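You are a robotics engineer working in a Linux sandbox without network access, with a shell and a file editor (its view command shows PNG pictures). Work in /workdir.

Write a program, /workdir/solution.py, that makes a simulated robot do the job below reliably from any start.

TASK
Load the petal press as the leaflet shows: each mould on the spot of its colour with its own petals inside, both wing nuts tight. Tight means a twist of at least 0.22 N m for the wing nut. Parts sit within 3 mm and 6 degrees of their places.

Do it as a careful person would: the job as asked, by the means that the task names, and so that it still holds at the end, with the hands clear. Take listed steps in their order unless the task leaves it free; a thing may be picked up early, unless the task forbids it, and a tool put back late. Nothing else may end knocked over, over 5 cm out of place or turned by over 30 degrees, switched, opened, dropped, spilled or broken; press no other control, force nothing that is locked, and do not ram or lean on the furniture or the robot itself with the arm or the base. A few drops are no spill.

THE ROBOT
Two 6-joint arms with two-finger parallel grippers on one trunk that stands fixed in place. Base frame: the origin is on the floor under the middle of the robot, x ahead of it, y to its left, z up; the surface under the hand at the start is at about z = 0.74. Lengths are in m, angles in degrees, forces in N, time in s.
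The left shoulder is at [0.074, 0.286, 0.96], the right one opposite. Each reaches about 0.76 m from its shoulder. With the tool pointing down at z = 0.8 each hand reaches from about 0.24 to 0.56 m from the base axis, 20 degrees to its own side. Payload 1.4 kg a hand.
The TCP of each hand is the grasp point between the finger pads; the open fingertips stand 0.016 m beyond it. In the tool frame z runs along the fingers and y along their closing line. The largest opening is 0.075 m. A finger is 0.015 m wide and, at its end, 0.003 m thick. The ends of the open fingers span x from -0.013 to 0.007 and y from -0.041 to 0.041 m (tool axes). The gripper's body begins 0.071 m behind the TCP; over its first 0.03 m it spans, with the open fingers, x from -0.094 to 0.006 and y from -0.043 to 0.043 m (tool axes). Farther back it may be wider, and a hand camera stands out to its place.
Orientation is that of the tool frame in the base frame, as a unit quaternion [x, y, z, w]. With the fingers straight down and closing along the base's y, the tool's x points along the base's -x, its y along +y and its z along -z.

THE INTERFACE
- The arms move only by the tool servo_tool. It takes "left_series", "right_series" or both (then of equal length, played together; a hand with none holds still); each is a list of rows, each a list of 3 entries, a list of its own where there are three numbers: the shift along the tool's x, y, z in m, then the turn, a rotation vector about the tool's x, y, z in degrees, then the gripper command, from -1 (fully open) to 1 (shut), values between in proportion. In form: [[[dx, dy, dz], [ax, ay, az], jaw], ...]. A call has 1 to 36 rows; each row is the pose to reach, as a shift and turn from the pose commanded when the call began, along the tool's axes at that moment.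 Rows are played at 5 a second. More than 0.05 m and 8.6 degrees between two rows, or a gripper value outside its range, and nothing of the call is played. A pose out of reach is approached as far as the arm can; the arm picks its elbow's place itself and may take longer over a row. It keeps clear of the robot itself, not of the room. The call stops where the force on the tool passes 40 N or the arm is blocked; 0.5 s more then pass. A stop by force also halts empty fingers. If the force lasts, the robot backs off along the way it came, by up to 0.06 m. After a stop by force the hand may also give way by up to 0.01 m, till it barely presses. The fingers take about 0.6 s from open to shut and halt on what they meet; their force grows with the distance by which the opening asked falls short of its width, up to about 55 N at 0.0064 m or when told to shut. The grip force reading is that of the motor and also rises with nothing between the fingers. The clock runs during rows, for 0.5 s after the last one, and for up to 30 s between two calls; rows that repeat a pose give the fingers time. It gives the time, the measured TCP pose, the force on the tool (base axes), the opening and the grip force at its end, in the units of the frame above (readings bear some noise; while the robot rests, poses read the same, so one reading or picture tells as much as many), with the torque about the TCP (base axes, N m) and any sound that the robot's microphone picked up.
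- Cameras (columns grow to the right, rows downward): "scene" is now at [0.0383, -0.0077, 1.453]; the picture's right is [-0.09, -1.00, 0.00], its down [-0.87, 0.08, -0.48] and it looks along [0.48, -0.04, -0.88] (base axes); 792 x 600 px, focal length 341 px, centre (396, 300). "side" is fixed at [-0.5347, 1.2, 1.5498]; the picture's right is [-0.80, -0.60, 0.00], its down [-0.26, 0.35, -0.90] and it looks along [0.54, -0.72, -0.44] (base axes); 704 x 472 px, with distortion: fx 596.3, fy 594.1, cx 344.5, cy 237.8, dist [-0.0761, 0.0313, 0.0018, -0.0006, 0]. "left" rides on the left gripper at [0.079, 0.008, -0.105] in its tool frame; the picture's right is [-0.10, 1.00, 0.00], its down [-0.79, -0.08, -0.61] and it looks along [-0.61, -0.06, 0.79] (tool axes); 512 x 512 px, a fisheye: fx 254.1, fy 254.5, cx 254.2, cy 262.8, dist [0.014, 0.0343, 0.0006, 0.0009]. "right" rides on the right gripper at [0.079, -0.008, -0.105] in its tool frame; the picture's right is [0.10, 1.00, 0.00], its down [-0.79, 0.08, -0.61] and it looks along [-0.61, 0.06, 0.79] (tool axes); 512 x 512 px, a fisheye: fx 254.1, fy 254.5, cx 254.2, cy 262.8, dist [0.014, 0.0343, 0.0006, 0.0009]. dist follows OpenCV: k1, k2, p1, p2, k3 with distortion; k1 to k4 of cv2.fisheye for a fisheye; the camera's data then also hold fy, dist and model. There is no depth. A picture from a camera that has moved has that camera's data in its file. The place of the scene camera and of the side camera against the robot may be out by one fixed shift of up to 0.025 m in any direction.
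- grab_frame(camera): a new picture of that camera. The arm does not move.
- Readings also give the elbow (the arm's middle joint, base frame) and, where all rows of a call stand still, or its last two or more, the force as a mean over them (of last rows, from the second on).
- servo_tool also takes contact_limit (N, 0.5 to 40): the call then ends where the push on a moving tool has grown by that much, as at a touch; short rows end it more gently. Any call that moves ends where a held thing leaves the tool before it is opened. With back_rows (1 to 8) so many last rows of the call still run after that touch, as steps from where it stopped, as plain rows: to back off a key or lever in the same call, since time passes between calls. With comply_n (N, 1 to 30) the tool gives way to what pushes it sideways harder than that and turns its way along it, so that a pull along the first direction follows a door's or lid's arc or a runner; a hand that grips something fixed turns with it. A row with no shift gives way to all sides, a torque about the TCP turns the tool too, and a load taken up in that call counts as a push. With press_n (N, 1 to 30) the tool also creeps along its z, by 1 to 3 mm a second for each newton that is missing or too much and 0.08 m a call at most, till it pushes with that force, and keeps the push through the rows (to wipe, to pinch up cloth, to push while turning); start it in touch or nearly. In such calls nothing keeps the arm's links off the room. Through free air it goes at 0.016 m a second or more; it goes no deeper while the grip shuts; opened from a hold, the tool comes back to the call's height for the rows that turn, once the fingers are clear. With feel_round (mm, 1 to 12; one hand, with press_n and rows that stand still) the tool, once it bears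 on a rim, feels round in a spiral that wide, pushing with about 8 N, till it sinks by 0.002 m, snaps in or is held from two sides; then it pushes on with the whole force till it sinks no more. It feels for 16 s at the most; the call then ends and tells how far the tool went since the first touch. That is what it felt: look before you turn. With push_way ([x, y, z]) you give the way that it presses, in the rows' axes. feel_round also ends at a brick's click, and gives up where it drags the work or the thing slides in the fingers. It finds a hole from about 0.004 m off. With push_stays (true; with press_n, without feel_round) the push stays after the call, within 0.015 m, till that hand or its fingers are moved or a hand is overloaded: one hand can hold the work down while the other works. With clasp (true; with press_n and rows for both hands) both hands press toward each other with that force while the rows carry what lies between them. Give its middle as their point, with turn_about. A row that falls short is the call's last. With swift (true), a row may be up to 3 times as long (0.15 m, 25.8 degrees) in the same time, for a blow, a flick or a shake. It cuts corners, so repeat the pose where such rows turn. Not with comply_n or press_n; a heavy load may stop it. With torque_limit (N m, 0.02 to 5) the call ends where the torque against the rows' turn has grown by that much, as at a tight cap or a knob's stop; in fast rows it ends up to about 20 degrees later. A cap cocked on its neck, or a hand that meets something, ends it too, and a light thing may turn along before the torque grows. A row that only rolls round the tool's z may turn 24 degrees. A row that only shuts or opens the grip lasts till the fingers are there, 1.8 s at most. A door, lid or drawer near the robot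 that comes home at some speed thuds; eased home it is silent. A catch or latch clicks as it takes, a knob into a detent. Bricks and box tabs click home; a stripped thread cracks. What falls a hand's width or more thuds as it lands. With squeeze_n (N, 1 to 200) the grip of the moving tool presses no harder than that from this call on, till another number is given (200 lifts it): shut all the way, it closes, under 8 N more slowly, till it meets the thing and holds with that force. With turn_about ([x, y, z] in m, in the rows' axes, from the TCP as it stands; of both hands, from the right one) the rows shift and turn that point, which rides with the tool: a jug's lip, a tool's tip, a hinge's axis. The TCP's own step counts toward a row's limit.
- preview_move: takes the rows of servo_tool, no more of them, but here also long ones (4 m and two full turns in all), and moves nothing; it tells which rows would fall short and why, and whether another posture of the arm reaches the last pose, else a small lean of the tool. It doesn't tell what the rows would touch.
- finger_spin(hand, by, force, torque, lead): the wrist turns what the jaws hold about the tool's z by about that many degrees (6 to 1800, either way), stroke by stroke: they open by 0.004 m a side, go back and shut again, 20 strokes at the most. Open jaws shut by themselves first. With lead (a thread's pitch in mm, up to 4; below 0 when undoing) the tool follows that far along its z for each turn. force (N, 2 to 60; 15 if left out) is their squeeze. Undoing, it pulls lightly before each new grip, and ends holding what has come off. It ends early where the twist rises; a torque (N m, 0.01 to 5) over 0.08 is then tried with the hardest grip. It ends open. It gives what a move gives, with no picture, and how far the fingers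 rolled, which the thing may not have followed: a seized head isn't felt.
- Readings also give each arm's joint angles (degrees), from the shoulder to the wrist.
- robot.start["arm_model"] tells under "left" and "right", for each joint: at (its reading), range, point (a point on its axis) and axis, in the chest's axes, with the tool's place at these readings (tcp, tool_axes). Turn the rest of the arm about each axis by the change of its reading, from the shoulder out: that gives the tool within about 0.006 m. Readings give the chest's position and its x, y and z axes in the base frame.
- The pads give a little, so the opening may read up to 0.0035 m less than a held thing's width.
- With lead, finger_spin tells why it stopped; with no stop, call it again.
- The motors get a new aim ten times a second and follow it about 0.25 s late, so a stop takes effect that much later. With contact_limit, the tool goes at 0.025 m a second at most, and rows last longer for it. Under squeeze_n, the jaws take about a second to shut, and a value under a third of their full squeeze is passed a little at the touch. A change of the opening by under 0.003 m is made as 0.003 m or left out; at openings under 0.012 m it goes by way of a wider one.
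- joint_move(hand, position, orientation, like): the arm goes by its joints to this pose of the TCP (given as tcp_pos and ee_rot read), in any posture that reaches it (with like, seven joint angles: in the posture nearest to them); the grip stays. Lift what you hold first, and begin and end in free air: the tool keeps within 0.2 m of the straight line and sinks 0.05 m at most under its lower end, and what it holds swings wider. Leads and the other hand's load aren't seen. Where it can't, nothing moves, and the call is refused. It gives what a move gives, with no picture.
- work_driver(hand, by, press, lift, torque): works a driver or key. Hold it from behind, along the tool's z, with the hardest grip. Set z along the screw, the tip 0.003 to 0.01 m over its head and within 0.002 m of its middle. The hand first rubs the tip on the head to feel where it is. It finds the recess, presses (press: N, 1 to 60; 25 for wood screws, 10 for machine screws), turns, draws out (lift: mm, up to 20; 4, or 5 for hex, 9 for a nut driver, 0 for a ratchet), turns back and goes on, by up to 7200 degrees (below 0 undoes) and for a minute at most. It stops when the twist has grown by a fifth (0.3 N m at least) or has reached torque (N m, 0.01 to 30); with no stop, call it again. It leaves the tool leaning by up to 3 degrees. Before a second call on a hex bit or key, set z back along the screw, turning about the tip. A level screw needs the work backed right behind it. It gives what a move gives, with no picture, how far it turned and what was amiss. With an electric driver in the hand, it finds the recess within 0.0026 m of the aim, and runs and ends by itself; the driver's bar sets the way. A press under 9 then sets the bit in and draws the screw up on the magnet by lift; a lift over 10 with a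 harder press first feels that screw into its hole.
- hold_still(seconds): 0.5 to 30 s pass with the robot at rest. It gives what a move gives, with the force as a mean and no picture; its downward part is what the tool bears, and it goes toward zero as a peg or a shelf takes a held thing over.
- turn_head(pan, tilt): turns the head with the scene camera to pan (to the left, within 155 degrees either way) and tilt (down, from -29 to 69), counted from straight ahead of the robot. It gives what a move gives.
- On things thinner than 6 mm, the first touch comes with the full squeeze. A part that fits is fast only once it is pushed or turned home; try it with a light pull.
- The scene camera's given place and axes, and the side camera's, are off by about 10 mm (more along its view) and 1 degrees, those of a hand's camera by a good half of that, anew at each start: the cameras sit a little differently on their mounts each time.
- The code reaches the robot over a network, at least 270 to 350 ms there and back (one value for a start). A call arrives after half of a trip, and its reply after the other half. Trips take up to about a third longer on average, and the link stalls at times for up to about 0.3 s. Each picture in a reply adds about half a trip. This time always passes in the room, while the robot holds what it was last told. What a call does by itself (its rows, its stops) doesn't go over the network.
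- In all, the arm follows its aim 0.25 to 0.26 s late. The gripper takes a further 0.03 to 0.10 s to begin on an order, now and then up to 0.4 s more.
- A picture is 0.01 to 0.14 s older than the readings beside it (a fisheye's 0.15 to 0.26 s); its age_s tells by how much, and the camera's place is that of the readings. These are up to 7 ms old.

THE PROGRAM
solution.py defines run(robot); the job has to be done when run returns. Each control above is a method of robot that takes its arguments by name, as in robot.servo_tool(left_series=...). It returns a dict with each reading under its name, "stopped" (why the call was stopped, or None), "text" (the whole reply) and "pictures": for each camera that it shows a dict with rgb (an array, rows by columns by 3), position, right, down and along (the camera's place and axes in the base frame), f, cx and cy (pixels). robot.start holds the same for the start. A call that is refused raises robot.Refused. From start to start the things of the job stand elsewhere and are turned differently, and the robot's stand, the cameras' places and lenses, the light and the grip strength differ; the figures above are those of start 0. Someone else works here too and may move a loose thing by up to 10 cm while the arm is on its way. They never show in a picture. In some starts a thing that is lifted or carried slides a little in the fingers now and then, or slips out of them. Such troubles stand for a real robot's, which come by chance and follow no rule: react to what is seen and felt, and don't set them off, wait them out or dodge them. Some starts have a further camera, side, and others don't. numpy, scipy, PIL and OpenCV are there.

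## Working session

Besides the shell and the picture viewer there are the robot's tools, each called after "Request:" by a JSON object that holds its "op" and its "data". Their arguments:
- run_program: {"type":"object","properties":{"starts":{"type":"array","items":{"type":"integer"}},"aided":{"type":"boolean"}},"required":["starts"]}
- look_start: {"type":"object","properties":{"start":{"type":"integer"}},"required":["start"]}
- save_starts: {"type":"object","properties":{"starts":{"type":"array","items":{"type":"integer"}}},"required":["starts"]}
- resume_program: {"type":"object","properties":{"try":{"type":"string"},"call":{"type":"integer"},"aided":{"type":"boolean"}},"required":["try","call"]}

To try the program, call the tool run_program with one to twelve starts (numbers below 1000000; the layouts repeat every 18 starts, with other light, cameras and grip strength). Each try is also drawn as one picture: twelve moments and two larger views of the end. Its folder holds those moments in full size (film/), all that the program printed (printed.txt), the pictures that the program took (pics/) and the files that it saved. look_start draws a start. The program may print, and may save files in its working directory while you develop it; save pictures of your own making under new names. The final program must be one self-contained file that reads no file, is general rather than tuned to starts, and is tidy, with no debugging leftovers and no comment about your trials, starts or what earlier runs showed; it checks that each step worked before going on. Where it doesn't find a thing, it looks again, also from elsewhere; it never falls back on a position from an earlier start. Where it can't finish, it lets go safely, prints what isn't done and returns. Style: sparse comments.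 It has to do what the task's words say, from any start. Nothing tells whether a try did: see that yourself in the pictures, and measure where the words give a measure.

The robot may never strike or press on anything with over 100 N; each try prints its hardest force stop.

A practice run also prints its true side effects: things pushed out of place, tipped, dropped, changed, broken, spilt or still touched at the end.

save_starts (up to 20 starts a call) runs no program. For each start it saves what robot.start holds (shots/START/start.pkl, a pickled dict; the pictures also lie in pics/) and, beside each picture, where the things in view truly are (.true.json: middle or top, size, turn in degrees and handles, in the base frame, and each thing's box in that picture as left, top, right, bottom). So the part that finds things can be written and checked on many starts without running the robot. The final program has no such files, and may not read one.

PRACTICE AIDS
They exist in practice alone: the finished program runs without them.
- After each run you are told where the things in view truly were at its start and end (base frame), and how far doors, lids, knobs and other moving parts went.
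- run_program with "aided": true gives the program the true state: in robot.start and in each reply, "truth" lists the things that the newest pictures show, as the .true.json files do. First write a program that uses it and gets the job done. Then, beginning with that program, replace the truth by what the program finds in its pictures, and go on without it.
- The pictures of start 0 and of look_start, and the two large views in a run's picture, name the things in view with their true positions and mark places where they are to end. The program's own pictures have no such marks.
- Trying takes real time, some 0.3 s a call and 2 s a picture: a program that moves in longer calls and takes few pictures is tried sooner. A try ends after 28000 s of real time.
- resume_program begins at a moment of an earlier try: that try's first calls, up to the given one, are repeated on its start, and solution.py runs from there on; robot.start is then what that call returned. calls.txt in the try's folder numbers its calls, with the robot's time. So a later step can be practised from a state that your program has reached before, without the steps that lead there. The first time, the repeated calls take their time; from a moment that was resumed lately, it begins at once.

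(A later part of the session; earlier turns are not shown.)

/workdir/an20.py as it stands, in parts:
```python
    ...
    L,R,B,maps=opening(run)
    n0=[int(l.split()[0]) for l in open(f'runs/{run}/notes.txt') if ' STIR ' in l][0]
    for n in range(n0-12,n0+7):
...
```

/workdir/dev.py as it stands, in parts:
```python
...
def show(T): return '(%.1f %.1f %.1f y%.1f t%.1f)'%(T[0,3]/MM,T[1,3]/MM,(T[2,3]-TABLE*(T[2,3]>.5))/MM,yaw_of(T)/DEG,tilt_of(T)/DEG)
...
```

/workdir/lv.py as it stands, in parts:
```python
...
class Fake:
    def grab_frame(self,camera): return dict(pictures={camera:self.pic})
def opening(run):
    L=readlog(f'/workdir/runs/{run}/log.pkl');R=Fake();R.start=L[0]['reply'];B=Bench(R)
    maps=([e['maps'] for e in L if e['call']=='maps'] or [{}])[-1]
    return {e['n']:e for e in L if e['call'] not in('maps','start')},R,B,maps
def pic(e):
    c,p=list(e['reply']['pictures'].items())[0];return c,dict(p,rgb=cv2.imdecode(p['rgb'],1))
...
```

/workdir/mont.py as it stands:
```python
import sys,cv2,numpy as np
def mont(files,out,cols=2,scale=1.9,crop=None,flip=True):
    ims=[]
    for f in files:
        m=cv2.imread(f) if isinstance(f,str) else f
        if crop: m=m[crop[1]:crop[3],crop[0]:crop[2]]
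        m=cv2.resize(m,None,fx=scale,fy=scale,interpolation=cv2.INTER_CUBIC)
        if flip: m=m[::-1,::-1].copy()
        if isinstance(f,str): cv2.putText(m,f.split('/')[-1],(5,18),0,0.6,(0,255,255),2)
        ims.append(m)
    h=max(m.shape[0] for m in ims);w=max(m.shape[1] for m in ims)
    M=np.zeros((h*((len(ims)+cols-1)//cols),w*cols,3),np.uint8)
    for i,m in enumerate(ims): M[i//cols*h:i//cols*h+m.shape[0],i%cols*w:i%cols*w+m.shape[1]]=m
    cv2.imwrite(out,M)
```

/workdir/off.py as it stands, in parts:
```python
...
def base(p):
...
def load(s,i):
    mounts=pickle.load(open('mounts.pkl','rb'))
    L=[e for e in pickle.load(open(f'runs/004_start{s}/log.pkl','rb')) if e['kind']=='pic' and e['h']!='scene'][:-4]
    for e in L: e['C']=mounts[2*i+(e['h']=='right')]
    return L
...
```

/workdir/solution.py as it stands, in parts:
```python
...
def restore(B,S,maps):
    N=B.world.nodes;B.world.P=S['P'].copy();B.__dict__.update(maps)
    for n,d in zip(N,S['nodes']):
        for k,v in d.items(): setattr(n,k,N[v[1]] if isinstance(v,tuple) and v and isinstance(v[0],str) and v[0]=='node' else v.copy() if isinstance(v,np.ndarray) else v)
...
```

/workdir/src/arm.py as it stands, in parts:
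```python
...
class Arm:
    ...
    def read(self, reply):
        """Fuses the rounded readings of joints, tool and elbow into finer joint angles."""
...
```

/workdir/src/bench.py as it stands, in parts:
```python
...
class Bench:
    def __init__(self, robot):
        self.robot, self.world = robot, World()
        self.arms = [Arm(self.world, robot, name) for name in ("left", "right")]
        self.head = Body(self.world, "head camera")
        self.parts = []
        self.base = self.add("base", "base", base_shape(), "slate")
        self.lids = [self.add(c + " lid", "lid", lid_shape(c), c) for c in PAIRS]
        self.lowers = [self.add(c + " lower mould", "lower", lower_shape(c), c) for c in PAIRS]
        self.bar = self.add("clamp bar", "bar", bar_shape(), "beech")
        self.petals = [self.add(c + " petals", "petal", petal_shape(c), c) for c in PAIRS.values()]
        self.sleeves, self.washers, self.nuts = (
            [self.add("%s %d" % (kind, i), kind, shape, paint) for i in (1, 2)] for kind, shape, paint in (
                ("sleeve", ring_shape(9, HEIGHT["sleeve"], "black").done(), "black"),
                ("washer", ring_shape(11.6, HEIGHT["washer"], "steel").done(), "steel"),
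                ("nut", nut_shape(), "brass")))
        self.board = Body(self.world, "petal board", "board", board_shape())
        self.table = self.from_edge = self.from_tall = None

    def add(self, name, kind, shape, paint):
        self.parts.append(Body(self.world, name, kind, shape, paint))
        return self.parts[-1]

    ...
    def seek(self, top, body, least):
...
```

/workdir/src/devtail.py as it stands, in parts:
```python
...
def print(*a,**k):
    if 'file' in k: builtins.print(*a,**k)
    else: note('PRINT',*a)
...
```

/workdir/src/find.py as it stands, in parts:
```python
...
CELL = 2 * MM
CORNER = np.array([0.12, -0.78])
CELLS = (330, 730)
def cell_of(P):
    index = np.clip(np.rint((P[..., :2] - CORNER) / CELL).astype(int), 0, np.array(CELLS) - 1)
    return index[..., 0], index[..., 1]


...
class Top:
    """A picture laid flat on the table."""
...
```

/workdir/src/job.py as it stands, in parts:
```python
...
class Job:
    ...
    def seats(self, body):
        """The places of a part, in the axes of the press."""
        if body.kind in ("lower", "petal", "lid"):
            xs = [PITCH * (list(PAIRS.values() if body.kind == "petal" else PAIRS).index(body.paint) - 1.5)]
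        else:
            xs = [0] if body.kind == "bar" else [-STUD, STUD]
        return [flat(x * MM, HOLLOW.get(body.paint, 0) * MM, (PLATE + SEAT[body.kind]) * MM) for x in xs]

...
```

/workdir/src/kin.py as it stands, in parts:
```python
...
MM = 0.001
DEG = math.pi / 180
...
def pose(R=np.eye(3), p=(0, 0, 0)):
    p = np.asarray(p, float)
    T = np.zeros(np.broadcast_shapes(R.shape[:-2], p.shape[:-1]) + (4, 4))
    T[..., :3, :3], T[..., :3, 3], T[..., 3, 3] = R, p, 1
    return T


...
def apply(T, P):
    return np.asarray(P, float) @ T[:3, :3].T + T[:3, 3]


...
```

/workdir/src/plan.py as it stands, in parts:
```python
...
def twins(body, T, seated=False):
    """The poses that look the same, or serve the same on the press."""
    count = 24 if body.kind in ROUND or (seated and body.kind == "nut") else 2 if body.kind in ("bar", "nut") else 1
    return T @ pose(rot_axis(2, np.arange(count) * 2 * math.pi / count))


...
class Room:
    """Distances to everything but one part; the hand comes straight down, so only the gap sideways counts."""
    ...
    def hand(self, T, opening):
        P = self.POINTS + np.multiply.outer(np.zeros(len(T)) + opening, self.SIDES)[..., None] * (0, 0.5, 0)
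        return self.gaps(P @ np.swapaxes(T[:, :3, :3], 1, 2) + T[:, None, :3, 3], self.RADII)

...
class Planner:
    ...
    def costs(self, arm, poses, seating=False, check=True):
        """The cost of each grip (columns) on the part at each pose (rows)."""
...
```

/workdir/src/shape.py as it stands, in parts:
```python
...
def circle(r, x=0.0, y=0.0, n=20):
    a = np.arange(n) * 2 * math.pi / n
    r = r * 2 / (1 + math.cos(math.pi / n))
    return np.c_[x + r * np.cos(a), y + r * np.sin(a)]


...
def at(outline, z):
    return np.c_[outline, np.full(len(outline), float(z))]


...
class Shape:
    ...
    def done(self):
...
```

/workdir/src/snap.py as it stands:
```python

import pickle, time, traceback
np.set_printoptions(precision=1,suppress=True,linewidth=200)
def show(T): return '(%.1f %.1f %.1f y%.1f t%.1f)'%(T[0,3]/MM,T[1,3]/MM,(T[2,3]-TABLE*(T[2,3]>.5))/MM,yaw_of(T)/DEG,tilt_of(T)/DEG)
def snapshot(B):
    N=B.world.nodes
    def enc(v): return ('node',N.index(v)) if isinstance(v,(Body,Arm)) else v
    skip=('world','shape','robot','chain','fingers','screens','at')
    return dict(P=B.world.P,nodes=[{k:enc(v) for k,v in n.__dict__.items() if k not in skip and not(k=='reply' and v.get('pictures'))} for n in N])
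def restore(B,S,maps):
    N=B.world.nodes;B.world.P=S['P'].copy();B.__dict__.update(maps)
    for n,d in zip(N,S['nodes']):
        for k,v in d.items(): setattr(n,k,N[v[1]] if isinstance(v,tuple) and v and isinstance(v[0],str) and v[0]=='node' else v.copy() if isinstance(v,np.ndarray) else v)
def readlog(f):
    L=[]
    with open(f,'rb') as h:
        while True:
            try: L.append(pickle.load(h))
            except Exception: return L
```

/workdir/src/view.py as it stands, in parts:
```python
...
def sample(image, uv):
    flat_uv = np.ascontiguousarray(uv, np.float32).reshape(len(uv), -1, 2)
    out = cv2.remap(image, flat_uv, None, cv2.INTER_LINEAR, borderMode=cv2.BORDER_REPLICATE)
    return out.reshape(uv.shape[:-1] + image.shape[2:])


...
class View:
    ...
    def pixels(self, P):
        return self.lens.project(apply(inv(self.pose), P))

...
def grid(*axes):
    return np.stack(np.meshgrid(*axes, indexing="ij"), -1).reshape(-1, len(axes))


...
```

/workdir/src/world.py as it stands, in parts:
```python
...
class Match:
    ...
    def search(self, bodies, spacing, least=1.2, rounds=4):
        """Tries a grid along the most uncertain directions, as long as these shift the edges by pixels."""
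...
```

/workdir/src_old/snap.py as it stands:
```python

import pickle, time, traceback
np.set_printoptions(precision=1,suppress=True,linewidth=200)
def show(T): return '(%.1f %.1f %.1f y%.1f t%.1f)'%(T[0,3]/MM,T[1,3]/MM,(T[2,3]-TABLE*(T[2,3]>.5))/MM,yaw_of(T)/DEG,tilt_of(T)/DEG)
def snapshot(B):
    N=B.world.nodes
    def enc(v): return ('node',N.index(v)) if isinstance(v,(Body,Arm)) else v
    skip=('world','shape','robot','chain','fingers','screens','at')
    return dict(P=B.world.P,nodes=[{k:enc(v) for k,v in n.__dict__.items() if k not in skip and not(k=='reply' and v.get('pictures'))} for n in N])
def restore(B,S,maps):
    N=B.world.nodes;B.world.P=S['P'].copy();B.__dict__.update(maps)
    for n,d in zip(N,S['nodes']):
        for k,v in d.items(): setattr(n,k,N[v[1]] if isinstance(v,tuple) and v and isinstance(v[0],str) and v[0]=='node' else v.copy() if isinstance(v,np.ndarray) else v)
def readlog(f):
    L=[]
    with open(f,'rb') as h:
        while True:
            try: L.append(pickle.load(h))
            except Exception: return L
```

```bash
cd /workdir && cat > sm.py <<'E'
"""short story of runs: sm.py 009 [starts]"""
import sys,glob,re
def ab(n):
    for a,b in(('lower mould','M'),(' petals','P'),(' lid','L'),('clamp bar','BAR'),('sleeve ','S'),('washer ','W'),('nut ','N'),('white','w'),('blue','b'),('teal','t'),('yellow','y'),('pink','w'),('red','b'),('orange','t'),('purple','y'),(' M','M')): n=n.replace(a,b)
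    return n
runs=sorted(glob.glob(f'runs/{sys.argv[1]}_start*'),key=lambda r:int(r.split('start')[1]))
for r in runs:
    s=r.split('start')[1]
    if sys.argv[2:] and s not in sys.argv[2:]: continue
    o=[];last=None
    for l in open(r+'/notes.txt'):
        m=re.match(r'(\d+) t(\d+) (\w+) ?(.*)',l)
        if not m: continue
        n,t,k,x=m.groups()
        if k=='PLAN':
            g=re.match(r'(.*) (left|right) (\S+) (\S+) (\S+) (\w+)',x);o.append(' |%s %s:%s%s%s%s '%(n,ab(g[1]),g[2][0],g[3],'x'*(g[4]=='44.0'),'>'*(g[6]=='False')))
        elif k=='PECK': o.append('.')
        elif k=='THREAD': o.append('T%.0f'%float(x))
        elif k=='RESULT':
            if 'True False' in x: o.append(' BAD'+re.search(r'\[.*\]',x)[0].replace('  ',' '))
        elif k=='PRINT':
            x=ab(re.sub(r'stopped: stopped in row.*hand\):|; the comm.*|the |is |where it was','',x))[:60]
            if x!=last or o[-1]not in('+',' <%s>'%x): o.append(' <%s>'%x)
            else: o.append('+')
            last=x
        elif k in('STIRRED','TWISTED','WRENCH','RAMP','FOUND','DONE'): o.append(' %s:%s %s'%(n,k,re.sub(r' +',' ',x)[:34]))
        elif k=='Traceback': o.append(' CRASH')
    print('==',s,'t',t,''.join(o))
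E
python sm.py 009 0 3 5 6 8 9 | cut -c1-1900
```

```text
== 0 t 2616  |17 wM:l0 .. |42 bM:l16 . |62 tM:l23  <tM not > |69 yM:r8 . |91 tM:l23 . |117 yP:r0 ... |146 bP:r0 . <found no way to fit wP, tP>++++++++++++++ |202 wL:l23x . |229 bL:l8 ..... |262 tL:l23 . BAD[-1.3 0.2 -3. ] [-0. -0.3 0.1] |279 tL:r0 . BAD[ 0.6 -0.2 -2.6] [ 0.3 0.4 -0.3] |300 tL:r0  <right arm  held thing left tool> |317 tL:r0  <tL not > |323 wL:r0 . |345 yL:l0>  |364 yL:r0 . |393 wL:r0 ..... BAD[ 0.5 0.4 -2.3] [-0.  0.7 -0.2] |431 wL:r0 ... <found no way to fit tL> |462 wL:r0 . <found no way to fit tL> |491 wL:r0 . <found no way to fit tL> |514 wL:r0 .. |544 S1:r0 . |565 S2:r0 .. |587 BAR:r0 .. |612 W2:r0 . |630 W1:r0 . |648 N2:r0 .T5 <found no way to fit N1>+++++++++ 699:STIRRED True 0.26 [0. 0.6 5.3] 0.85 699:WRENCH right 37.5 0.0 90.0 753:TWISTED 90.62 (409.3 -224.9 76.0 y73.2 t1. 763:STIRRED True 0.15 [0.1 0.5 5.6] 0.72 763:WRENCH right 37.5 0.0 90.0 819:TWISTED 90.09 (408.7 -225.0 75.7 y-14.6 t3 829:STIRRED True 0.15 [-0.6 -0.1 6.1] 0.81 829:WRENCH right 37.5 0.0 90.0 882:TWISTED 92.25 (409.1 -224.8 75.1 y-106.9 t 892:STIRRED True 0.15 [-0. 0.3 4.7] 0.81 892:WRENCH right 37.5 0.0 90.0 945:TWISTED 90.85 (409.1 -224.4 75.0 y163.5 t2 955:STIRRED True 0.15 [-1. -0.1 5.6] 0.86 955:WRENCH right 37.5 0.0 90.0 1007:TWISTED 90.26 (408.7 -224.5 75.3 y69.9 t2. 1017:STIRRED True 0.15 [-0.7 0.4 4.5] 0.83 1017:WRENCH right 37.5 0.0 90.0 1074:TWISTED 90.08 (408.5 -224.7 74.5 y-18.3 t3 1084:STIRRED True 0.15 [-0.4 0.1 4.2] 0.82 1084:WRENCH right 37.5 0.0 90.0 1140:TWISTED 90.86 (408.9 -224.6 74.0 y-106.9 t 1150:STIRRED True 0.15 [-0.5 0.2 3.8] 0.82 1150:WRENCH right 37.5 0.0 90.0 1211:TWISTED 90.33 (408.9 -224.1 74.5 y162.8 t5 1222:STIRRED True 0.26 [-1.1 -0. 4.5] 0.77 1222:WRENCH right 37.5 0.0 90.0 1278:TWISTED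 90.63 (409.2 -223.6 73.5 y-133.8 t <N2 not >
== 3 t 4171  |17 bM:r0  <bM not > |24 bM:r16x . |49 yM:r16 . |73 tM:l0>  |91 tM:r0 . |118 wM:l0>  <left arm  arm was blocked (forearm on something outside)> |123 wM:l0>  <left arm  arm was blocked (forearm on something outside)> |127 wM:l0>  <left arm  arm was blocked (forearm on something outside)> |131 wM:l0>  <left arm  arm was blocked (forearm on something outside)> |135 wM:l0>  <left arm  arm was blocked (forearm on something outside)> |139 wM:l0>  <left arm  arm was blocked (forearm on something outside)> |143 wM:l0>  <left arm  arm was blocked (forearm on something outside)> |147 wM:l0>  <left arm  arm was blocked (forearm on something outside)> |151 wM:l0>  <left arm  arm was blocked> |155 wM:l0>  <left arm  arm was blocked> |159 wM:l0>  <left arm  arm was blocked> |163 wM:l0>  <left arm  arm was blocked> |167 wP:r8 ... BAD[-1.5 -8.  0.7] [-0.3 0.1 -3.8] |196 wP:r0  <wP not > |202 yP:r0 .. |231 bP:r8 .. <found no way to fit wP, tP>++++++++++++ |269 wL:r0x . BAD[-3.1 -0.4 -7.6] [-0.5 -0.4 0.3] |286 wL:r0 . BAD[ 1.4 -2.5 -9.3] [-0.2 0.8 0.1] |306 wL:r0 . BAD[ 0.7 0. -8.3] [-0.4 0.7 -0.1] |326 wL:r0 . BAD[ 1.1 -2.2 -9.3] [-0.1 0.9 -0.1] |346 wL:r0 . BAD[ 0.2 -1.8 -8.7] [ 0.  0.7 -0.2] |366 wL:r0 . BAD[ 0.8 -3.3 -9.3] [-0.5 0.9 0.2] |386 wL:r0 . BAD[ 1.3 -1.9 -9.1] [-0.4 1.  0. ] |406 wL:r0 . BAD[ 1.1 -1.8 -9.2] [-0.4 0.8 -0.1] |426 wL:r0 . BAD[ 1.7 -3. -9.5] [-0.4 0.8 0.1] |446 wL:r0 . BAD[ 0.5 -1.9 -8.7] [-0.1 0.9 0.2] |466 wL:r0 . BAD[ 0.8 -2.2 -9.5] [-0.3 1. -0. ] |486 wL:r0 . BAD[ 1.3 -1.4 -9.4] [-0.6 0.9 0.2] |506 wL:r0 . BAD[ 0.7 -0.7 -10.4] [-1.9 1. -0.1] |526 wL:r0  <wL not > |532 yL:r0 . |554 bL:l23 . |573 tL:l23x>  |590 S2:r0 . |609 S1:r0 . |634 BAR:r0 . |658 W2:r0 .. |683 W1:r0 .. |714 N2:r0 .T6 |743 N1:r16 .T7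 774:STIRRED True 0.26 [ 0.4 -0.1 6.2] 0.86 774:WRENCH right 16.0 0.0 90.0 835:TWISTED 90.93 (403.9 -32.8 75.6 y112.1 t2. 845:STIRRED True 0.15 
== 5 t 3520  |17 wM:l23x . |38 tM:l0>  |52 tM:r30x .. |85 yM:l36>  |109 yM:r30  <yM not > |117 yM:r23 .. |149 bM:l0x>  |167 bM:l42 . |184 bP:r8 ..... <bP not > |225 wP:r-10 ... BAD[-0.5 0.3 2.5] [ 0.1 1. -0.2] <found no way to fit wP, bP, tP, yP> <found no way to fit bP, tP, yP>+++++++++++++ |269 bL:l36x . |286 wL:r16 .. |312 tL:r23 ... BAD[ 0.  0.3 -2.5] [-0.2 -0.2 0.3] |343 tL:r0 ... BAD[ 0.5 -0.6 -2.4] [ 0.3 0.7 -0. ] |372 tL:r0 . BAD[-0.2 -0.7 -2.8] [ 0.3 0.8 -0. ] |392 tL:r0 .. BAD[-0.2 -0.8 -2.4] [0.3 0.6 0.1] |416 tL:r0 .. BAD[-0.2 -0.8 -2.8] [ 0.3 0.7 -0.1] |440 tL:r0 . BAD[ 1.1 -0.8 -2.2] [ 0.2 0.6 -0.1] |463 tL:r0 . BAD[-0.1 -0.6 -2.3] [-0.2 0.5 0.2] |486 tL:r0 . BAD[ 0. -0.8 -2.6] [ 0.1 0.7 -0.3] |512 tL:r0 . BAD[ 0.4 -0.8 -2.4] [0.1 0.6 0.1] |535 tL:r0 .. BAD[ 1.2 0. -2.5] [0.1 0.8 0. ] |562 tL:r0 .. BAD[ 0.7 0.4 -2.6] [0.1 0.7 0.2] |589 tL:r0 . BAD[ 0.3 -0.5 -2.5] [-0.  0.6 0.3] |609 tL:r0 . BAD[-0.2 -0.7 -2.4] [ 0.2 0.6 -0.1] |632 tL:r0 .. BAD[-0.1 -0.6 -2.9] [ 0.1 0.8 -0. ] |659 tL:r0 . BAD[-0.5 -0.7 -3. ] [0.1 0.7 0.3] |682 S2:r0  <S2 not > |688 S2:r0 .. |717 S1:r-20 . BAD[ 1.  1.5 -3.1] [-0.2 -0.1 0. ] |740 S1:l-10 ... |768 BAR:r0 . |787 W1:r0 .. |812 W2:l-10 . |835 N2:r0 .T5 |859 N1:r30 .............. <N1 does not go in> |936 N1:r23  <N1 not > |942 N1:l-10>  <N1 not > |948 N1:l-10>  <N1 not > |954 N1:l0>  <N1 not > |960 N1:l-10>  <N1 not > |966 N1:l0>  <N1 not > |972 N1:l0>  <N1 lies differently> |976 N1:l0>  <N1 not > |988 N1:l23  <N1 not > 1005:STIRRED True 0.37 [0.3 0.1 5.1] 0.85 1005:WRENCH right 37.5 0.0 90.0 1069:TWISTED 91.09 (511.6 -235.8 76.4 y174.5 t2 1079:STIRRED True 0.15 [-0.6 -0.2 6.2] 0.89 1079:WRENCH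 right 37.5 0.0 90.0 1136:TWISTED 90.4 (512.3 -236.4 77.4 y84.3 t2.0 1146:STIRRED True 0.15 [ 0.7 -0.2 6.2] 0.84 1146:WRENCH right 37.5 8.0 90.0 1205:TWISTED 90.48 (511.5 -235.3 77.5 y-6.7 t2. 1216:STIRRED True 0.15 [ 0.1 -0.3 5.6] 0.89 12
== 6 t 3533  |17 wM:l30x . |38 bM:l0x>  |61 bM:r0 .... |96 yM:l0x>  |111 yM:r0 .. |144 tM:l0x>  <tM not > |151 tM:l0x>  |169 tM:r0 .. |198 wP:r8 .... BAD[0.2 0.8 4. ] [ 0.2 0.3 -0.4] |233 yP:r0 ... |264 wP:r8 ... BAD[-0.9 0.1 5.1] [-0.8 0.2 -0.9] |292 wP:r8 ...... BAD[0.1 2.4 6.9] [ 4.1 1.1 -3.3] <found no way to fit wP, bP, tP>++++++++++++ |364 tL:r8 . BAD[-0.1 -0.8 -2.7] [-0.  0.2 0. ] |390 tL:r0 .... BAD[ 1.5 -1.1 -2.5] [ 0.4 -0.1 0. ] |422 wL:r0 .............. <wL does not go in> |499 tL:r0 .. BAD[ 1.3 -0.8 -2.6] [ 0.1 0.2 -0.2] |523 tL:r0 .... BAD[ 1.9 -0.2 -2.7] [ 0.1 0.2 -0.2] |555 tL:r0 .. BAD[ 0.4 -0.6 -2.8] [-0.1 0.2 -0.4] |582 tL:r0 ... BAD[ 0.4 -0.7 -2.9] [ 0.3 0.2 -0.4] |613 tL:r0 ... BAD[ 0.6 -0.8 -2.9] [-0.1 -0.  0.1] |641 tL:r0 .. BAD[ 0.4 -0.6 -3. ] [-0.  0.2 0.3] |665 tL:r0 . BAD[ 0.1 -0.7 -2.9] [-0.2 0.1 0. ] |685 tL:r0 . BAD[ 0.1 -0.8 -2.8] [ 0. -0. -0.1] |708 tL:r0 .. BAD[ 0.1 -0.6 -2.8] [-0.1 -0. -0.1] |735 tL:r0 . BAD[-0.4 -0.2 -2.8] [ 0. -0.1 -0.1] |755 tL:r0 . BAD[-0.2 -0.8 -2.9] [-0. -0.2 0.2] |775 tL:r0 . BAD[ 0.5 -0.5 -2.6] [-0. -0.3 0. ] |795 tL:r0 . BAD[ 0.1 -0.3 -2.6] [ 0. -0.8 0.3] |815 tL:r0 .. BAD[ 0.4 0.1 -3.5] [ 0.3 -4.1 0.4] |842 S1:r-10 . |870 S2:r-10 . |895 BAR:r0 . |913 W2:r0 . |935 W1:r0 . |956 N1:r0 .T5 |976 N2:r30 ..T7 1014:STIRRED True 0.26 [-0.3 -0.2 4.7] 0.91 1014:WRENCH right 16.0 0.0 90.0 1069:TWISTED 90.22 (484.1 -276.7 75.3 y180.0 t0 1080:STIRRED True 0.26 [ 0.4 -0.2 5.9] 0.82 1080:WRENCH right 16.0 0.0 80.0 1136:TWISTED 80.78 (483.9 -276.5 75.5 y-107.5 t 1147:STIRRED True 0.15 [ 0.1 -0.4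 4.3] 0.85 1147:WRENCH right 16.0 0.0 90.0 1202:TWISTED 91.99 (484.1 -276.9 74.9 y161.9 t0 1212:STIRRED True 0.15 [0.3 0.1 4.5] 0.77 1212:WRENCH right 16.0 0.0 90.0 1275:TWISTED 90.88 (483.7 -276.6 74.9 y71.0 t1. 1286:STIRRED True 0.15 [ 0. -0.3 3. ] 0.85 1286:WRENCH right 16.0 0.0 90.0 1343:TWISTED 91.25 (484.2 -277.2 74.1 y-18.4 t0 1
== 8 t 774  |17 bM:l8x .. |39 yM:l8  <left arm  arm was blocked> |43 yM:l8  <left arm  arm was blocked> |47 yM:l8  <left arm  arm was blocked> |51 yM:l8  <left arm  arm was blocked> |55 yM:l8  <left arm  arm was blocked> |59 yM:l8  <left arm  arm was blocked> |63 yM:l8  <left arm  arm was blocked> |67 yM:l8  <left arm  arm was blocked> |71 yM:l8  <left arm  arm was blocked> |75 yM:l8  <left arm  arm was blocked> |79 yM:l8  <left arm  arm was blocked> |83 yM:l8  <left arm  arm was blocked> |87 yM:l8  <left arm  arm was blocked> |91 yM:l8  <left arm  arm was blocked (forearm on something outside)> |98 yM:l8  <left arm  arm was blocked> |102 yM:l8  <left arm  arm was blocked (forearm on something outside)> |106 tP:r0 .. <tP not > |135 bP:r8 ...... |177 yP:r0 .. <yP not > |205 bP:l16  <grip on bP failed> |225 bP:l16  <grip on bP failed> |236 bP:l16  <grip on bP failed> |247 bP:l16  <grip on bP failed> |261 wP:r8 .... <wP not > |294 bP:l16  <grip on bP failed> <found no way to fit wP, tP, yP> <found no way to fit wP, bP, tP, yP>++++++ |321 tL:r23x  <right arm  arm was blocked (arm near robot's body)> |325 tL:r23x  CRASH
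== 9 t 3957  |17 wM:l0 . |35 tM:l0 .. |56 bM:l8>  |73 bM:l0 .. |96 yM:l0x>  |114 yM:l8 .... |143 bP:r8 ... |169 wP:r16 .... BAD[-0.3 0.3 5.5] [0.7 0.5 0.1] |198 wP:l8 ... BAD[-0.4 -0.3 6.7] [ 0.5 -0.8 -0. ] <found no way to fit wP, tP, yP>+++++++++++++ |255 tL:l0 ... BAD[-0.1 -1.1 -2.8] [ 0.4 -0.  0.2] |280 bL:l0 ........ |327 yL:l8 . BAD[-1.3 0.7 -2.4] [ 0.1 -0.5 -0.1] |344 tL:l0 ..... |380 wL:l-20  <wL not > |386 yL:r0 . |406 tL:r0 . |426 wL:l0x>  |444 wL:l0 .. |465 tL:r0 . |492 S1:r0 . <S1 not > |515 S2:l0 . <found no way to fit S1>++++++++ |547 BAR:l0 . |565 W1:r0 ... |592 W2:r23 . |610 N1:r0 .T6 |630 N2:r30 .T8 664:STIRRED True 0.26 [ 0.5 -0.4 5.7] 0.78 664:WRENCH right 16.0 0.0 90.0 727:TWISTED 90.89 (406.5 -110.5 76.3 y109.7 t1 737:STIRRED True 0.15 [ 0.6 -0.6 4.9] 0.87 737:WRENCH right 16.0 0.0 90.0 791:TWISTED 91.68 (407.1 -111.0 74.4 y20.0 t1. 801:STIRRED True 0.15 [ 0.6 -0.5 5.3] 0.8 801:WRENCH right 16.0 0.0 90.0 868:TWISTED 90.84 (406.2 -110.9 75.9 y-73.2 t2 879:STIRRED True 0.15 [ 0.7 -0.4 4.9] 0.81 879:WRENCH right 16.0 0.0 90.0 932:TWISTED 90.91 (406.7 -111.1 74.7 y-162.7 t 942:STIRRED True 0.15 [ 0.6 -0.5 5. ] 0.83 942:WRENCH right 16.0 0.0 90.0 1000:TWISTED 90.59 (406.6 -110.6 75.2 y107.6 t1 1011:STIRRED True 0.15 [ 0.6 -0.1 4.4] 0.9 1011:WRENCH right 16.0 0.0 90.0 1074:TWISTED 90.47 (406.9 -111.4 73.5 y19.4 t1. 1084:STIRRED True 0.15 [ 0.7 -0.3 4.1] 0.86 1084:WRENCH right 16.0 0.0 90.0 1149:TWISTED 90.91 (406.4 -110.4 74.5 y-75.3 t1 1160:STIRRED True 0.15 [ 0.4 -0.2 3.1] 0.86 1160:WRENCH right 16.0 0.0 90.0 1214:TWISTED 90.89 (406.5 -111.3 73.3 y-165.5 t 1224:STIRRED True 0.15 [ 0.7 -0.3 4. ] 0.87 1224:WRENCH right 16.0 0.0 90.0 1293:TWISTED 90.39 (406.2 -110.2 74.5 y103.8 t0 1304:STIRRED True 0.15 [ 0.4 -0.6 2.4] 0.85 1304:WRENCH right 16.0 0.0 90.0 1361:TWISTED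 90.59 (407.8 -111.1 72.4 y12.4 t0. 1373:STIRRED True 0.26 [ 0.3 -0.5 6.6] 0.82 1373:WRE
```

```bash
cd /workdir && cat > idx.py <<'E'
"""index the logs so that single calls load fast"""
import pickle,os
class Log:
    def __init__(s,run):
        s.f=open(f'/workdir/runs/{run}/log.pkl','rb');p=f'/workdir/runs/{run}/idx.pkl'
        if not os.path.exists(p):
            I={}
            while True:
                a=s.f.tell()
                try: e=pickle.load(s.f)
                except Exception: break
                I[e['call'] if e['call'] in('maps','start') else e['n']]=(a,e['call'],e.get('args',{}).get('camera'))
            pickle.dump(I,open(p,'wb'))
        s.I=pickle.load(open(p,'rb'))
    def __getitem__(s,n): s.f.seek(s.I[n][0]);return pickle.load(s.f)
    def __contains__(s,n): return n in s.I
    def frames(s,cam=None): return [n for n,v in s.I.items() if v[1]=='grab_frame' and cam in(None,v[2])]
E
python - <<'E'
s=open('/workdir/lv.py').read()
a=s.index("def opening");b=s.index("def pic")
s=s[:a]+'''from idx import Log
def opening(run):
    L=Log(run);R=Fake();R.start=L['start']['reply'];job=Job(R);R.job=job
    return L,R,job.bench,L['maps']['maps'] if 'maps' in L else {}
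def state(L,B,maps,n):
    while 'state' not in L[n]: n+=1
    restore(B,pickle.loads(L[n]['state']),maps)
def notes(run,word): return [(int(l.split()[0]),l.strip()) for l in open(f'/workdir/runs/{run}/notes.txt') if word in l and l[0].isdigit()]
def runs(k): return sorted([r.split('/')[-1] for r in glob.glob(f'/workdir/runs/{k}_*')],key=lambda r:int(r.split('start')[1]))
'''+s[b:]
open('/workdir/lv.py','w').write(s)
E
cat > an23.py <<'E'
from lv import *
import dev
dev.note=lambda *a:None
for run in runs('009'):
    L,R,B,maps=opening(run);done=set();job=R.job
    for n,l in notes(run,'no way to fit'):
        for b in B.parts:
            if b.name in l and b not in done:
                done.add(b);state(L,B,maps,n+1)
                if not b.known:
                    print(run,n,b.name,'unknown',[x.split(b.name)[1].split()[0] for m,x in notes(run,'seek '+b.name)][:3]);continue
                P=Planner(B,b);st=twins(b,b.pose());o=[]
                for T,seating in [(st,False)]+[(twins(b,B.base.pose()@S,True),True) for S in job.seats(b)]:
                    o.append([round(min(P.costs(a,T,seating,c).min() for a in B.arms),1) for c in(False,True)])
                print(run,n,b.name,show(b.pose()),np.array(o).tolist())
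E
python an23.py
```

```text
009_start0 172 pink petals (412.0 -359.7 16.0 y-81.6 t0.0) [[0.0, 0.5], [0.0, inf]]
009_start0 172 orange petals (405.7 -308.1 16.0 y-82.3 t0.0) [[0.0, 0.5], [0.0, inf]]
009_start0 461 teal lid unknown ['0.8', '0.16', '0.15']
009_start0 668 nut 1 (161.1 614.3 -0.0 y41.4 t0.0) [[0.0, inf], [0.0, 1.4], [0.0, 4.8]]
009_start3 257 pink petals unknown ['0.8', '0.0', '0.0']
009_start3 257 orange petals (290.6 -378.1 16.0 y-74.8 t0.0) [[0.0, 0.5], [0.0, inf]]
009_start5 255 pink petals (510.7 -36.8 29.2 y-90.0 t0.7) [[0.4, 0.9], [0.5, 2.1]]
009_start5 255 red petals unknown ['0.85', '0.43', '0.46']
009_start5 255 orange petals (539.2 -343.6 16.0 y-94.5 t0.0) [[0.0, 0.5], [0.0, inf]]
009_start5 255 purple petals (529.1 -447.3 16.0 y-95.1 t0.0) [[0.0, 0.6], [0.0, inf]]
009_start6 338 pink petals (487.6 -77.7 34.1 y-93.5 t4.0) [[0.0, 0.6], [0.0, inf]]
009_start6 338 red petals (459.7 -498.9 16.0 y-96.6 t0.0) [[0.0, 0.5], [0.0, inf]]
009_start6 338 orange petals (478.0 -342.9 16.0 y-97.0 t0.0) [[0.0, 0.5], [0.0, inf]]
009_start8 314 pink petals unknown ['0.67', '0.54', '0.52']
009_start8 314 orange petals unknown ['0.6', '0.0', '0.0']
009_start8 314 purple petals unknown ['0.8', '0.0', '0.0']
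009_start8 315 red petals (412.4 23.0 29.5 y-86.2 t5.2) [[0.0, 0.8], [0.0, inf]]
009_start9 227 pink petals (404.7 89.0 34.0 y-89.5 t0.9) [[0.0, 0.7], [0.0, inf]]
009_start9 227 orange petals (408.0 -221.7 16.0 y-93.6 t0.0) [[0.0, 0.5], [0.0, inf]]
009_start9 227 purple petals (406.7 -326.3 16.0 y-90.1 t0.0) [[0.0, 0.5], [0.0, inf]]
009_start9 539 sleeve 1 unknown ['0.93', '0.54', '0.53']
009_start10 416 pink petals (462.8 -83.0 29.3 y-86.9 t5.4) [[0.0, 0.5], [0.0, inf]]
009_start10 1227 washer 1 (402.4 -553.8 0.0 y-1.4 t0.0) [[0.0, 0.5], [0.1, inf], [0.0, inf]]
009_start10 1227 washer 2 (412.8 -361.3 -0.0 y-3.9 t0.0) [[0.0, 0.5], [0.1, inf], [0.0, inf]]
009_start10 1249 nut 1 (646.3 -459.4 -0.0 y147.5 t0.0) [[1.4, 2.5], [0.1, inf], [0.0, inf]]
009_start10 1249 nut 2 (618.5 -404.4 0.0 y157.9 t0.1) [[0.7, inf], [0.1, inf], [0.0, inf]]
009_start12 157 pink petals (402.9 -375.9 16.0 y-90.6 t0.0) [[0.0, 0.5], [0.0, inf]]
009_start12 157 orange petals unknown ['0.5', '0.5', '0.51']
009_start12 157 purple petals (403.1 -427.7 16.0 y-90.8 t0.0) [[0.0, 0.5], [0.0, inf]]
009_start12 624 sleeve 2 (545.1 -374.3 -0.0 y0.1 t0.0) [[0.0, inf], [0.0, 1.2], [0.0, 5.3]]
009_start12 658 washer 1 (323.1 -352.0 0.0 y-0.9 t0.0) [[0.0, 0.5], [0.0, inf], [0.0, inf]]
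009_start12 658 washer 2 (315.4 -408.1 0.0 y-0.9 t0.0) [[0.0, 0.5], [0.0, inf], [0.0, inf]]
009_start14 239 orange petals unknown ['0.48', '0.49', '0.48']
009_start14 793 nut 1 (273.5 -672.7 -0.0 y105.7 t0.0) [[0.0, inf], [0.1, 1.4], [0.1, 1.5]]
009_start14 793 nut 2 (260.4 -672.8 -0.0 y124.9 t0.0) [[0.0, inf], [0.1, 1.4], [0.1, 1.5]]
009_start15 235 pink petals (414.1 -96.9 29.5 y-89.3 t4.8) [[0.0, 0.5], [0.0, inf]]
009_start15 235 red petals (450.3 -569.7 16.0 y-112.7 t0.0) [[0.0, 0.5], [0.0, inf]]
009_start15 235 orange petals unknown ['0.73', '0.0', '0.0']
009_start15 235 purple petals unknown ['0.84', '0.0', '0.0']
009_start16 250 pink petals (487.0 -336.2 16.0 y-90.5 t0.0) [[0.0, 0.5], [0.3, inf]]
009_start16 250 red petals (486.7 -440.1 16.0 y-95.2 t0.0) [[0.0, 0.5], [0.1, inf]]
009_start16 250 orange petals (489.8 -284.2 16.0 y-89.6 t0.0) [[0.0, 0.5], [0.0, inf]]
009_start16 250 purple petals (486.9 -388.5 16.0 y-90.9 t0.0) [[0.0, 0.5], [0.0, inf]]
009_start16 1141 washer 1 (395.7 -371.8 -0.0 y2.1 t0.0) [[0.0, 0.5], [0.1, inf], [0.0, inf]]
009_start16 1141 washer 2 (313.5 -245.5 -0.0 y-2.1 t0.0) [[0.0, 0.5], [0.1, inf], [0.0, inf]]
009_start16 1212 nut 1 (216.2 655.6 0.0 y49.1 t0.0) [[0.0, 1.8], [0.1, inf], [0.0, inf]]
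009_start17 374 pink petals (399.8 -107.7 32.0 y-91.2 t1.0) [[0.0, 0.8], [0.0, inf]]
009_start17 374 red petals (400.1 -155.7 30.4 y-90.1 t5.9) [[0.0, 0.6], [0.0, inf]]
009_start17 374 orange petals unknown ['0.73', '0.0', '0.0']
009_start17 1060 washer 2 (347.2 599.1 0.0 y0.0 t0.0) [[0.0, inf], [0.0, 0.9], [0.0, 4.5]]
```

```bash
cd /workdir && cat > an24.py <<'E'
from lv import *
import dev
dev.note=lambda *a:None
ims=[]
for run in sys.argv[1:]:
    L,R,B,maps=opening(run);n=L.frames('scene')[0];state(L,B,maps,n+1)
    v=View(pic(L[n])[1]);P=at(grid(*map(np.arange,CELLS))*CELL+CORNER,Top.LEVEL).reshape(*CELLS,3)
    m=np.clip(sample(v.image,v.pixels(P)),0,255).astype('uint8')[...,::-1].copy()
    for mask,c in((B.table,(255,0,0)),(B.from_tall<=0,(0,0,255))):
        cv2.drawContours(m,cv2.findContours(mask.astype('uint8'),1,1)[0],-1,c,1)
    for b in B.parts:
        if b.known: i,j=cell_of(b.pose()[:3,3]);cv2.circle(m,(int(j),int(i)),12 if b.kind in('nut','washer','sleeve') else 2,{'nut':(0,0,255),'washer':(255,255,255),'sleeve':(0,0,0)}.get(b.kind,(0,255,0)),1)
    m=np.ascontiguousarray(m[::-1,::-1]);cv2.putText(m,run,(5,20),0,.7,(0,255,255),2);ims.append(m)
mont(ims,'a.png',2,1,flip=False)
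E
python an24.py 009_start{0,3,8,10,12,14,15,16,17,5}; cat > an25.py <<'E'
from lv import *
for run in runs('009'):
    L,R,B,maps=opening(run);k=0
    for n,l in notes(run,'arm stopped'):
        if 'held thing' in l or k>1: continue
        k+=1;state(L,B,maps,n+1);a=B.arms['right arm' in l];T=a.pose();P=apply(T,Room.POINTS)
        print(run,n,l[40:115],'\n    ',T[:3,3]/MM,a.q/DEG,'cam',a.camera.pose()[:3,3]/MM,'wrist',a.chain.frames(a.q)[1][4]/MM,'gap',Room(B,a.holding).hand(T[None],a.width)/MM,'base',show(B.base.pose()))
E
python an25.py
```

```text
009_start3 120 pped in row 22 (left hand): the arm was blocked (forearm on something outsi 
     [457.  298.5 843.2] [-2.9 48.7 67.1 71.9 -2.  21.7] cam [401.1 344.1 955. ] wrist [ 514.5  276.8 1008.1] gap [15.] base (402.3 -156.6 0.1 y-90.5 t0.1)
009_start3 124 pped in row 6 (left hand): the arm was blocked (forearm on something outsid 
     [447.8 299.  858.9] [-3.  48.7 64.3 77.6 -2.1 21.8] cam [397.6 344.3 973.6] wrist [ 513.1  276.5 1021.1] gap [15.] base (402.3 -156.6 0.1 y-90.5 t0.1)
009_start8 40 ped in row 15 (left hand): the arm was blocked; the commanded pose is now t 
     [502.3 222.2 865.4] [ -7.5  38.3  77.9  53.5  -5.9 -57.3] cam [429.  167.  953.2] wrist [ 499.5  242.  1039.9] gap [7.4] base (414.7 -3.3 -0.0 y-89.1 t0.1)
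009_start8 44 ped in row 5 (left hand): the arm was blocked; the commanded pose is now th 
     [500.2 222.4 887.9] [ -7.5  37.7  73.7  59.2  -5.9 -57.4] cam [428.4 166.9 976.8] wrist [ 499.6  242.  1062.5] gap [14.5] base (414.7 -3.3 -0.0 y-89.1 t0.1)
009_start10 468 opped in row 24 (left hand): the force on the tool passed its limit at 40 N 
     [559.  189.  845.8] [-8.7 48.8 66.  43.1 22.8 37.2] cam [494.2 293.  904.1] wrist [ 548.3  225.1 1017.1] gap [15.] base (465.0 -157.5 0.1 y-86.7 t0.2)
009_start10 472 opped in row 5 (left hand): the force on the tool passed its limit at 45 N  
     [543.1 190.3 860.3] [-8.  54.7 51.  62.2 26.4 42.5] cam [495.7 300.3 924.2] wrist [ 558.3  230.1 1031.4] gap [15.] base (465.0 -157.5 0.1 y-86.7 t0.2)
009_start14 599 topped in row 21 (right hand): the arm was blocked (forearm on something ou 
     [ 583.2 -319.4  834.9] [   5.2   67.6   36.9   77.1    8.4 -101.4] cam [ 608.5 -374.   953.7] wrist [ 572.1 -253.5  983.5] gap [15.] base (507.0 -6.5 0.1 y-88.6 t0.3)
009_start14 625 topped in row 18 (right hand): the arm was blocked (forearm on something ou 
     [ 575.3 -322.2  833.6] [   5.1   69.1   34.2   81.1    8.3 -101. ] cam [ 605.1 -376.8  951.4] wrist [ 571.2 -254.4  982.4] gap [15.] base (507.0 -6.5 0.1 y-88.6 t0.3)
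009_start15 62 ped in row 23 (left hand): the arm was blocked (forearm on something outsid 
     [514.7 253.1 831.6] [ -1.4  59.7  48.4  74.3   0.7 -52.3] cam [464.1 198.1 936.5] wrist [ 556.2  288.  1000. ] gap [15.] base (409.9 -170.0 0.0 y-92.4 t0.0)
009_start15 66 ped in row 4 (left hand): the arm was blocked (forearm on something outside 
     [502.1 252.1 855.4] [ -1.5  60.8  41.6  84.1   0.7 -54.1] cam [460.7 195.2 963.3] wrist [ 554.1  287.4 1021.3] gap [15.] base (409.9 -170.0 0.0 y-92.4 t0.0)
009_start17 100 pped in row 22 (left hand): the arm was blocked (forearm on something outsi 
     [475.8 207.9 833.6] [-17.7  48.3  69.7  61.7   0.8  59.3] cam [470.4 294.  947. ] wrist [500.  159.2 999.7] gap [15.] base (397.7 -180.5 0.1 y-90.9 t0.1)
009_start17 107 pped in row 24 (left hand): the arm was blocked (forearm on something outsi 
     [479.5 203.  841. ] [-18.3  47.9  68.9  61.8   0.6  59.1] cam [472.1 289.7 953.9] wrist [ 500.   154.4 1006.5] gap [15.] base (397.7 -180.5 0.1 y-90.9 t0.1)
```

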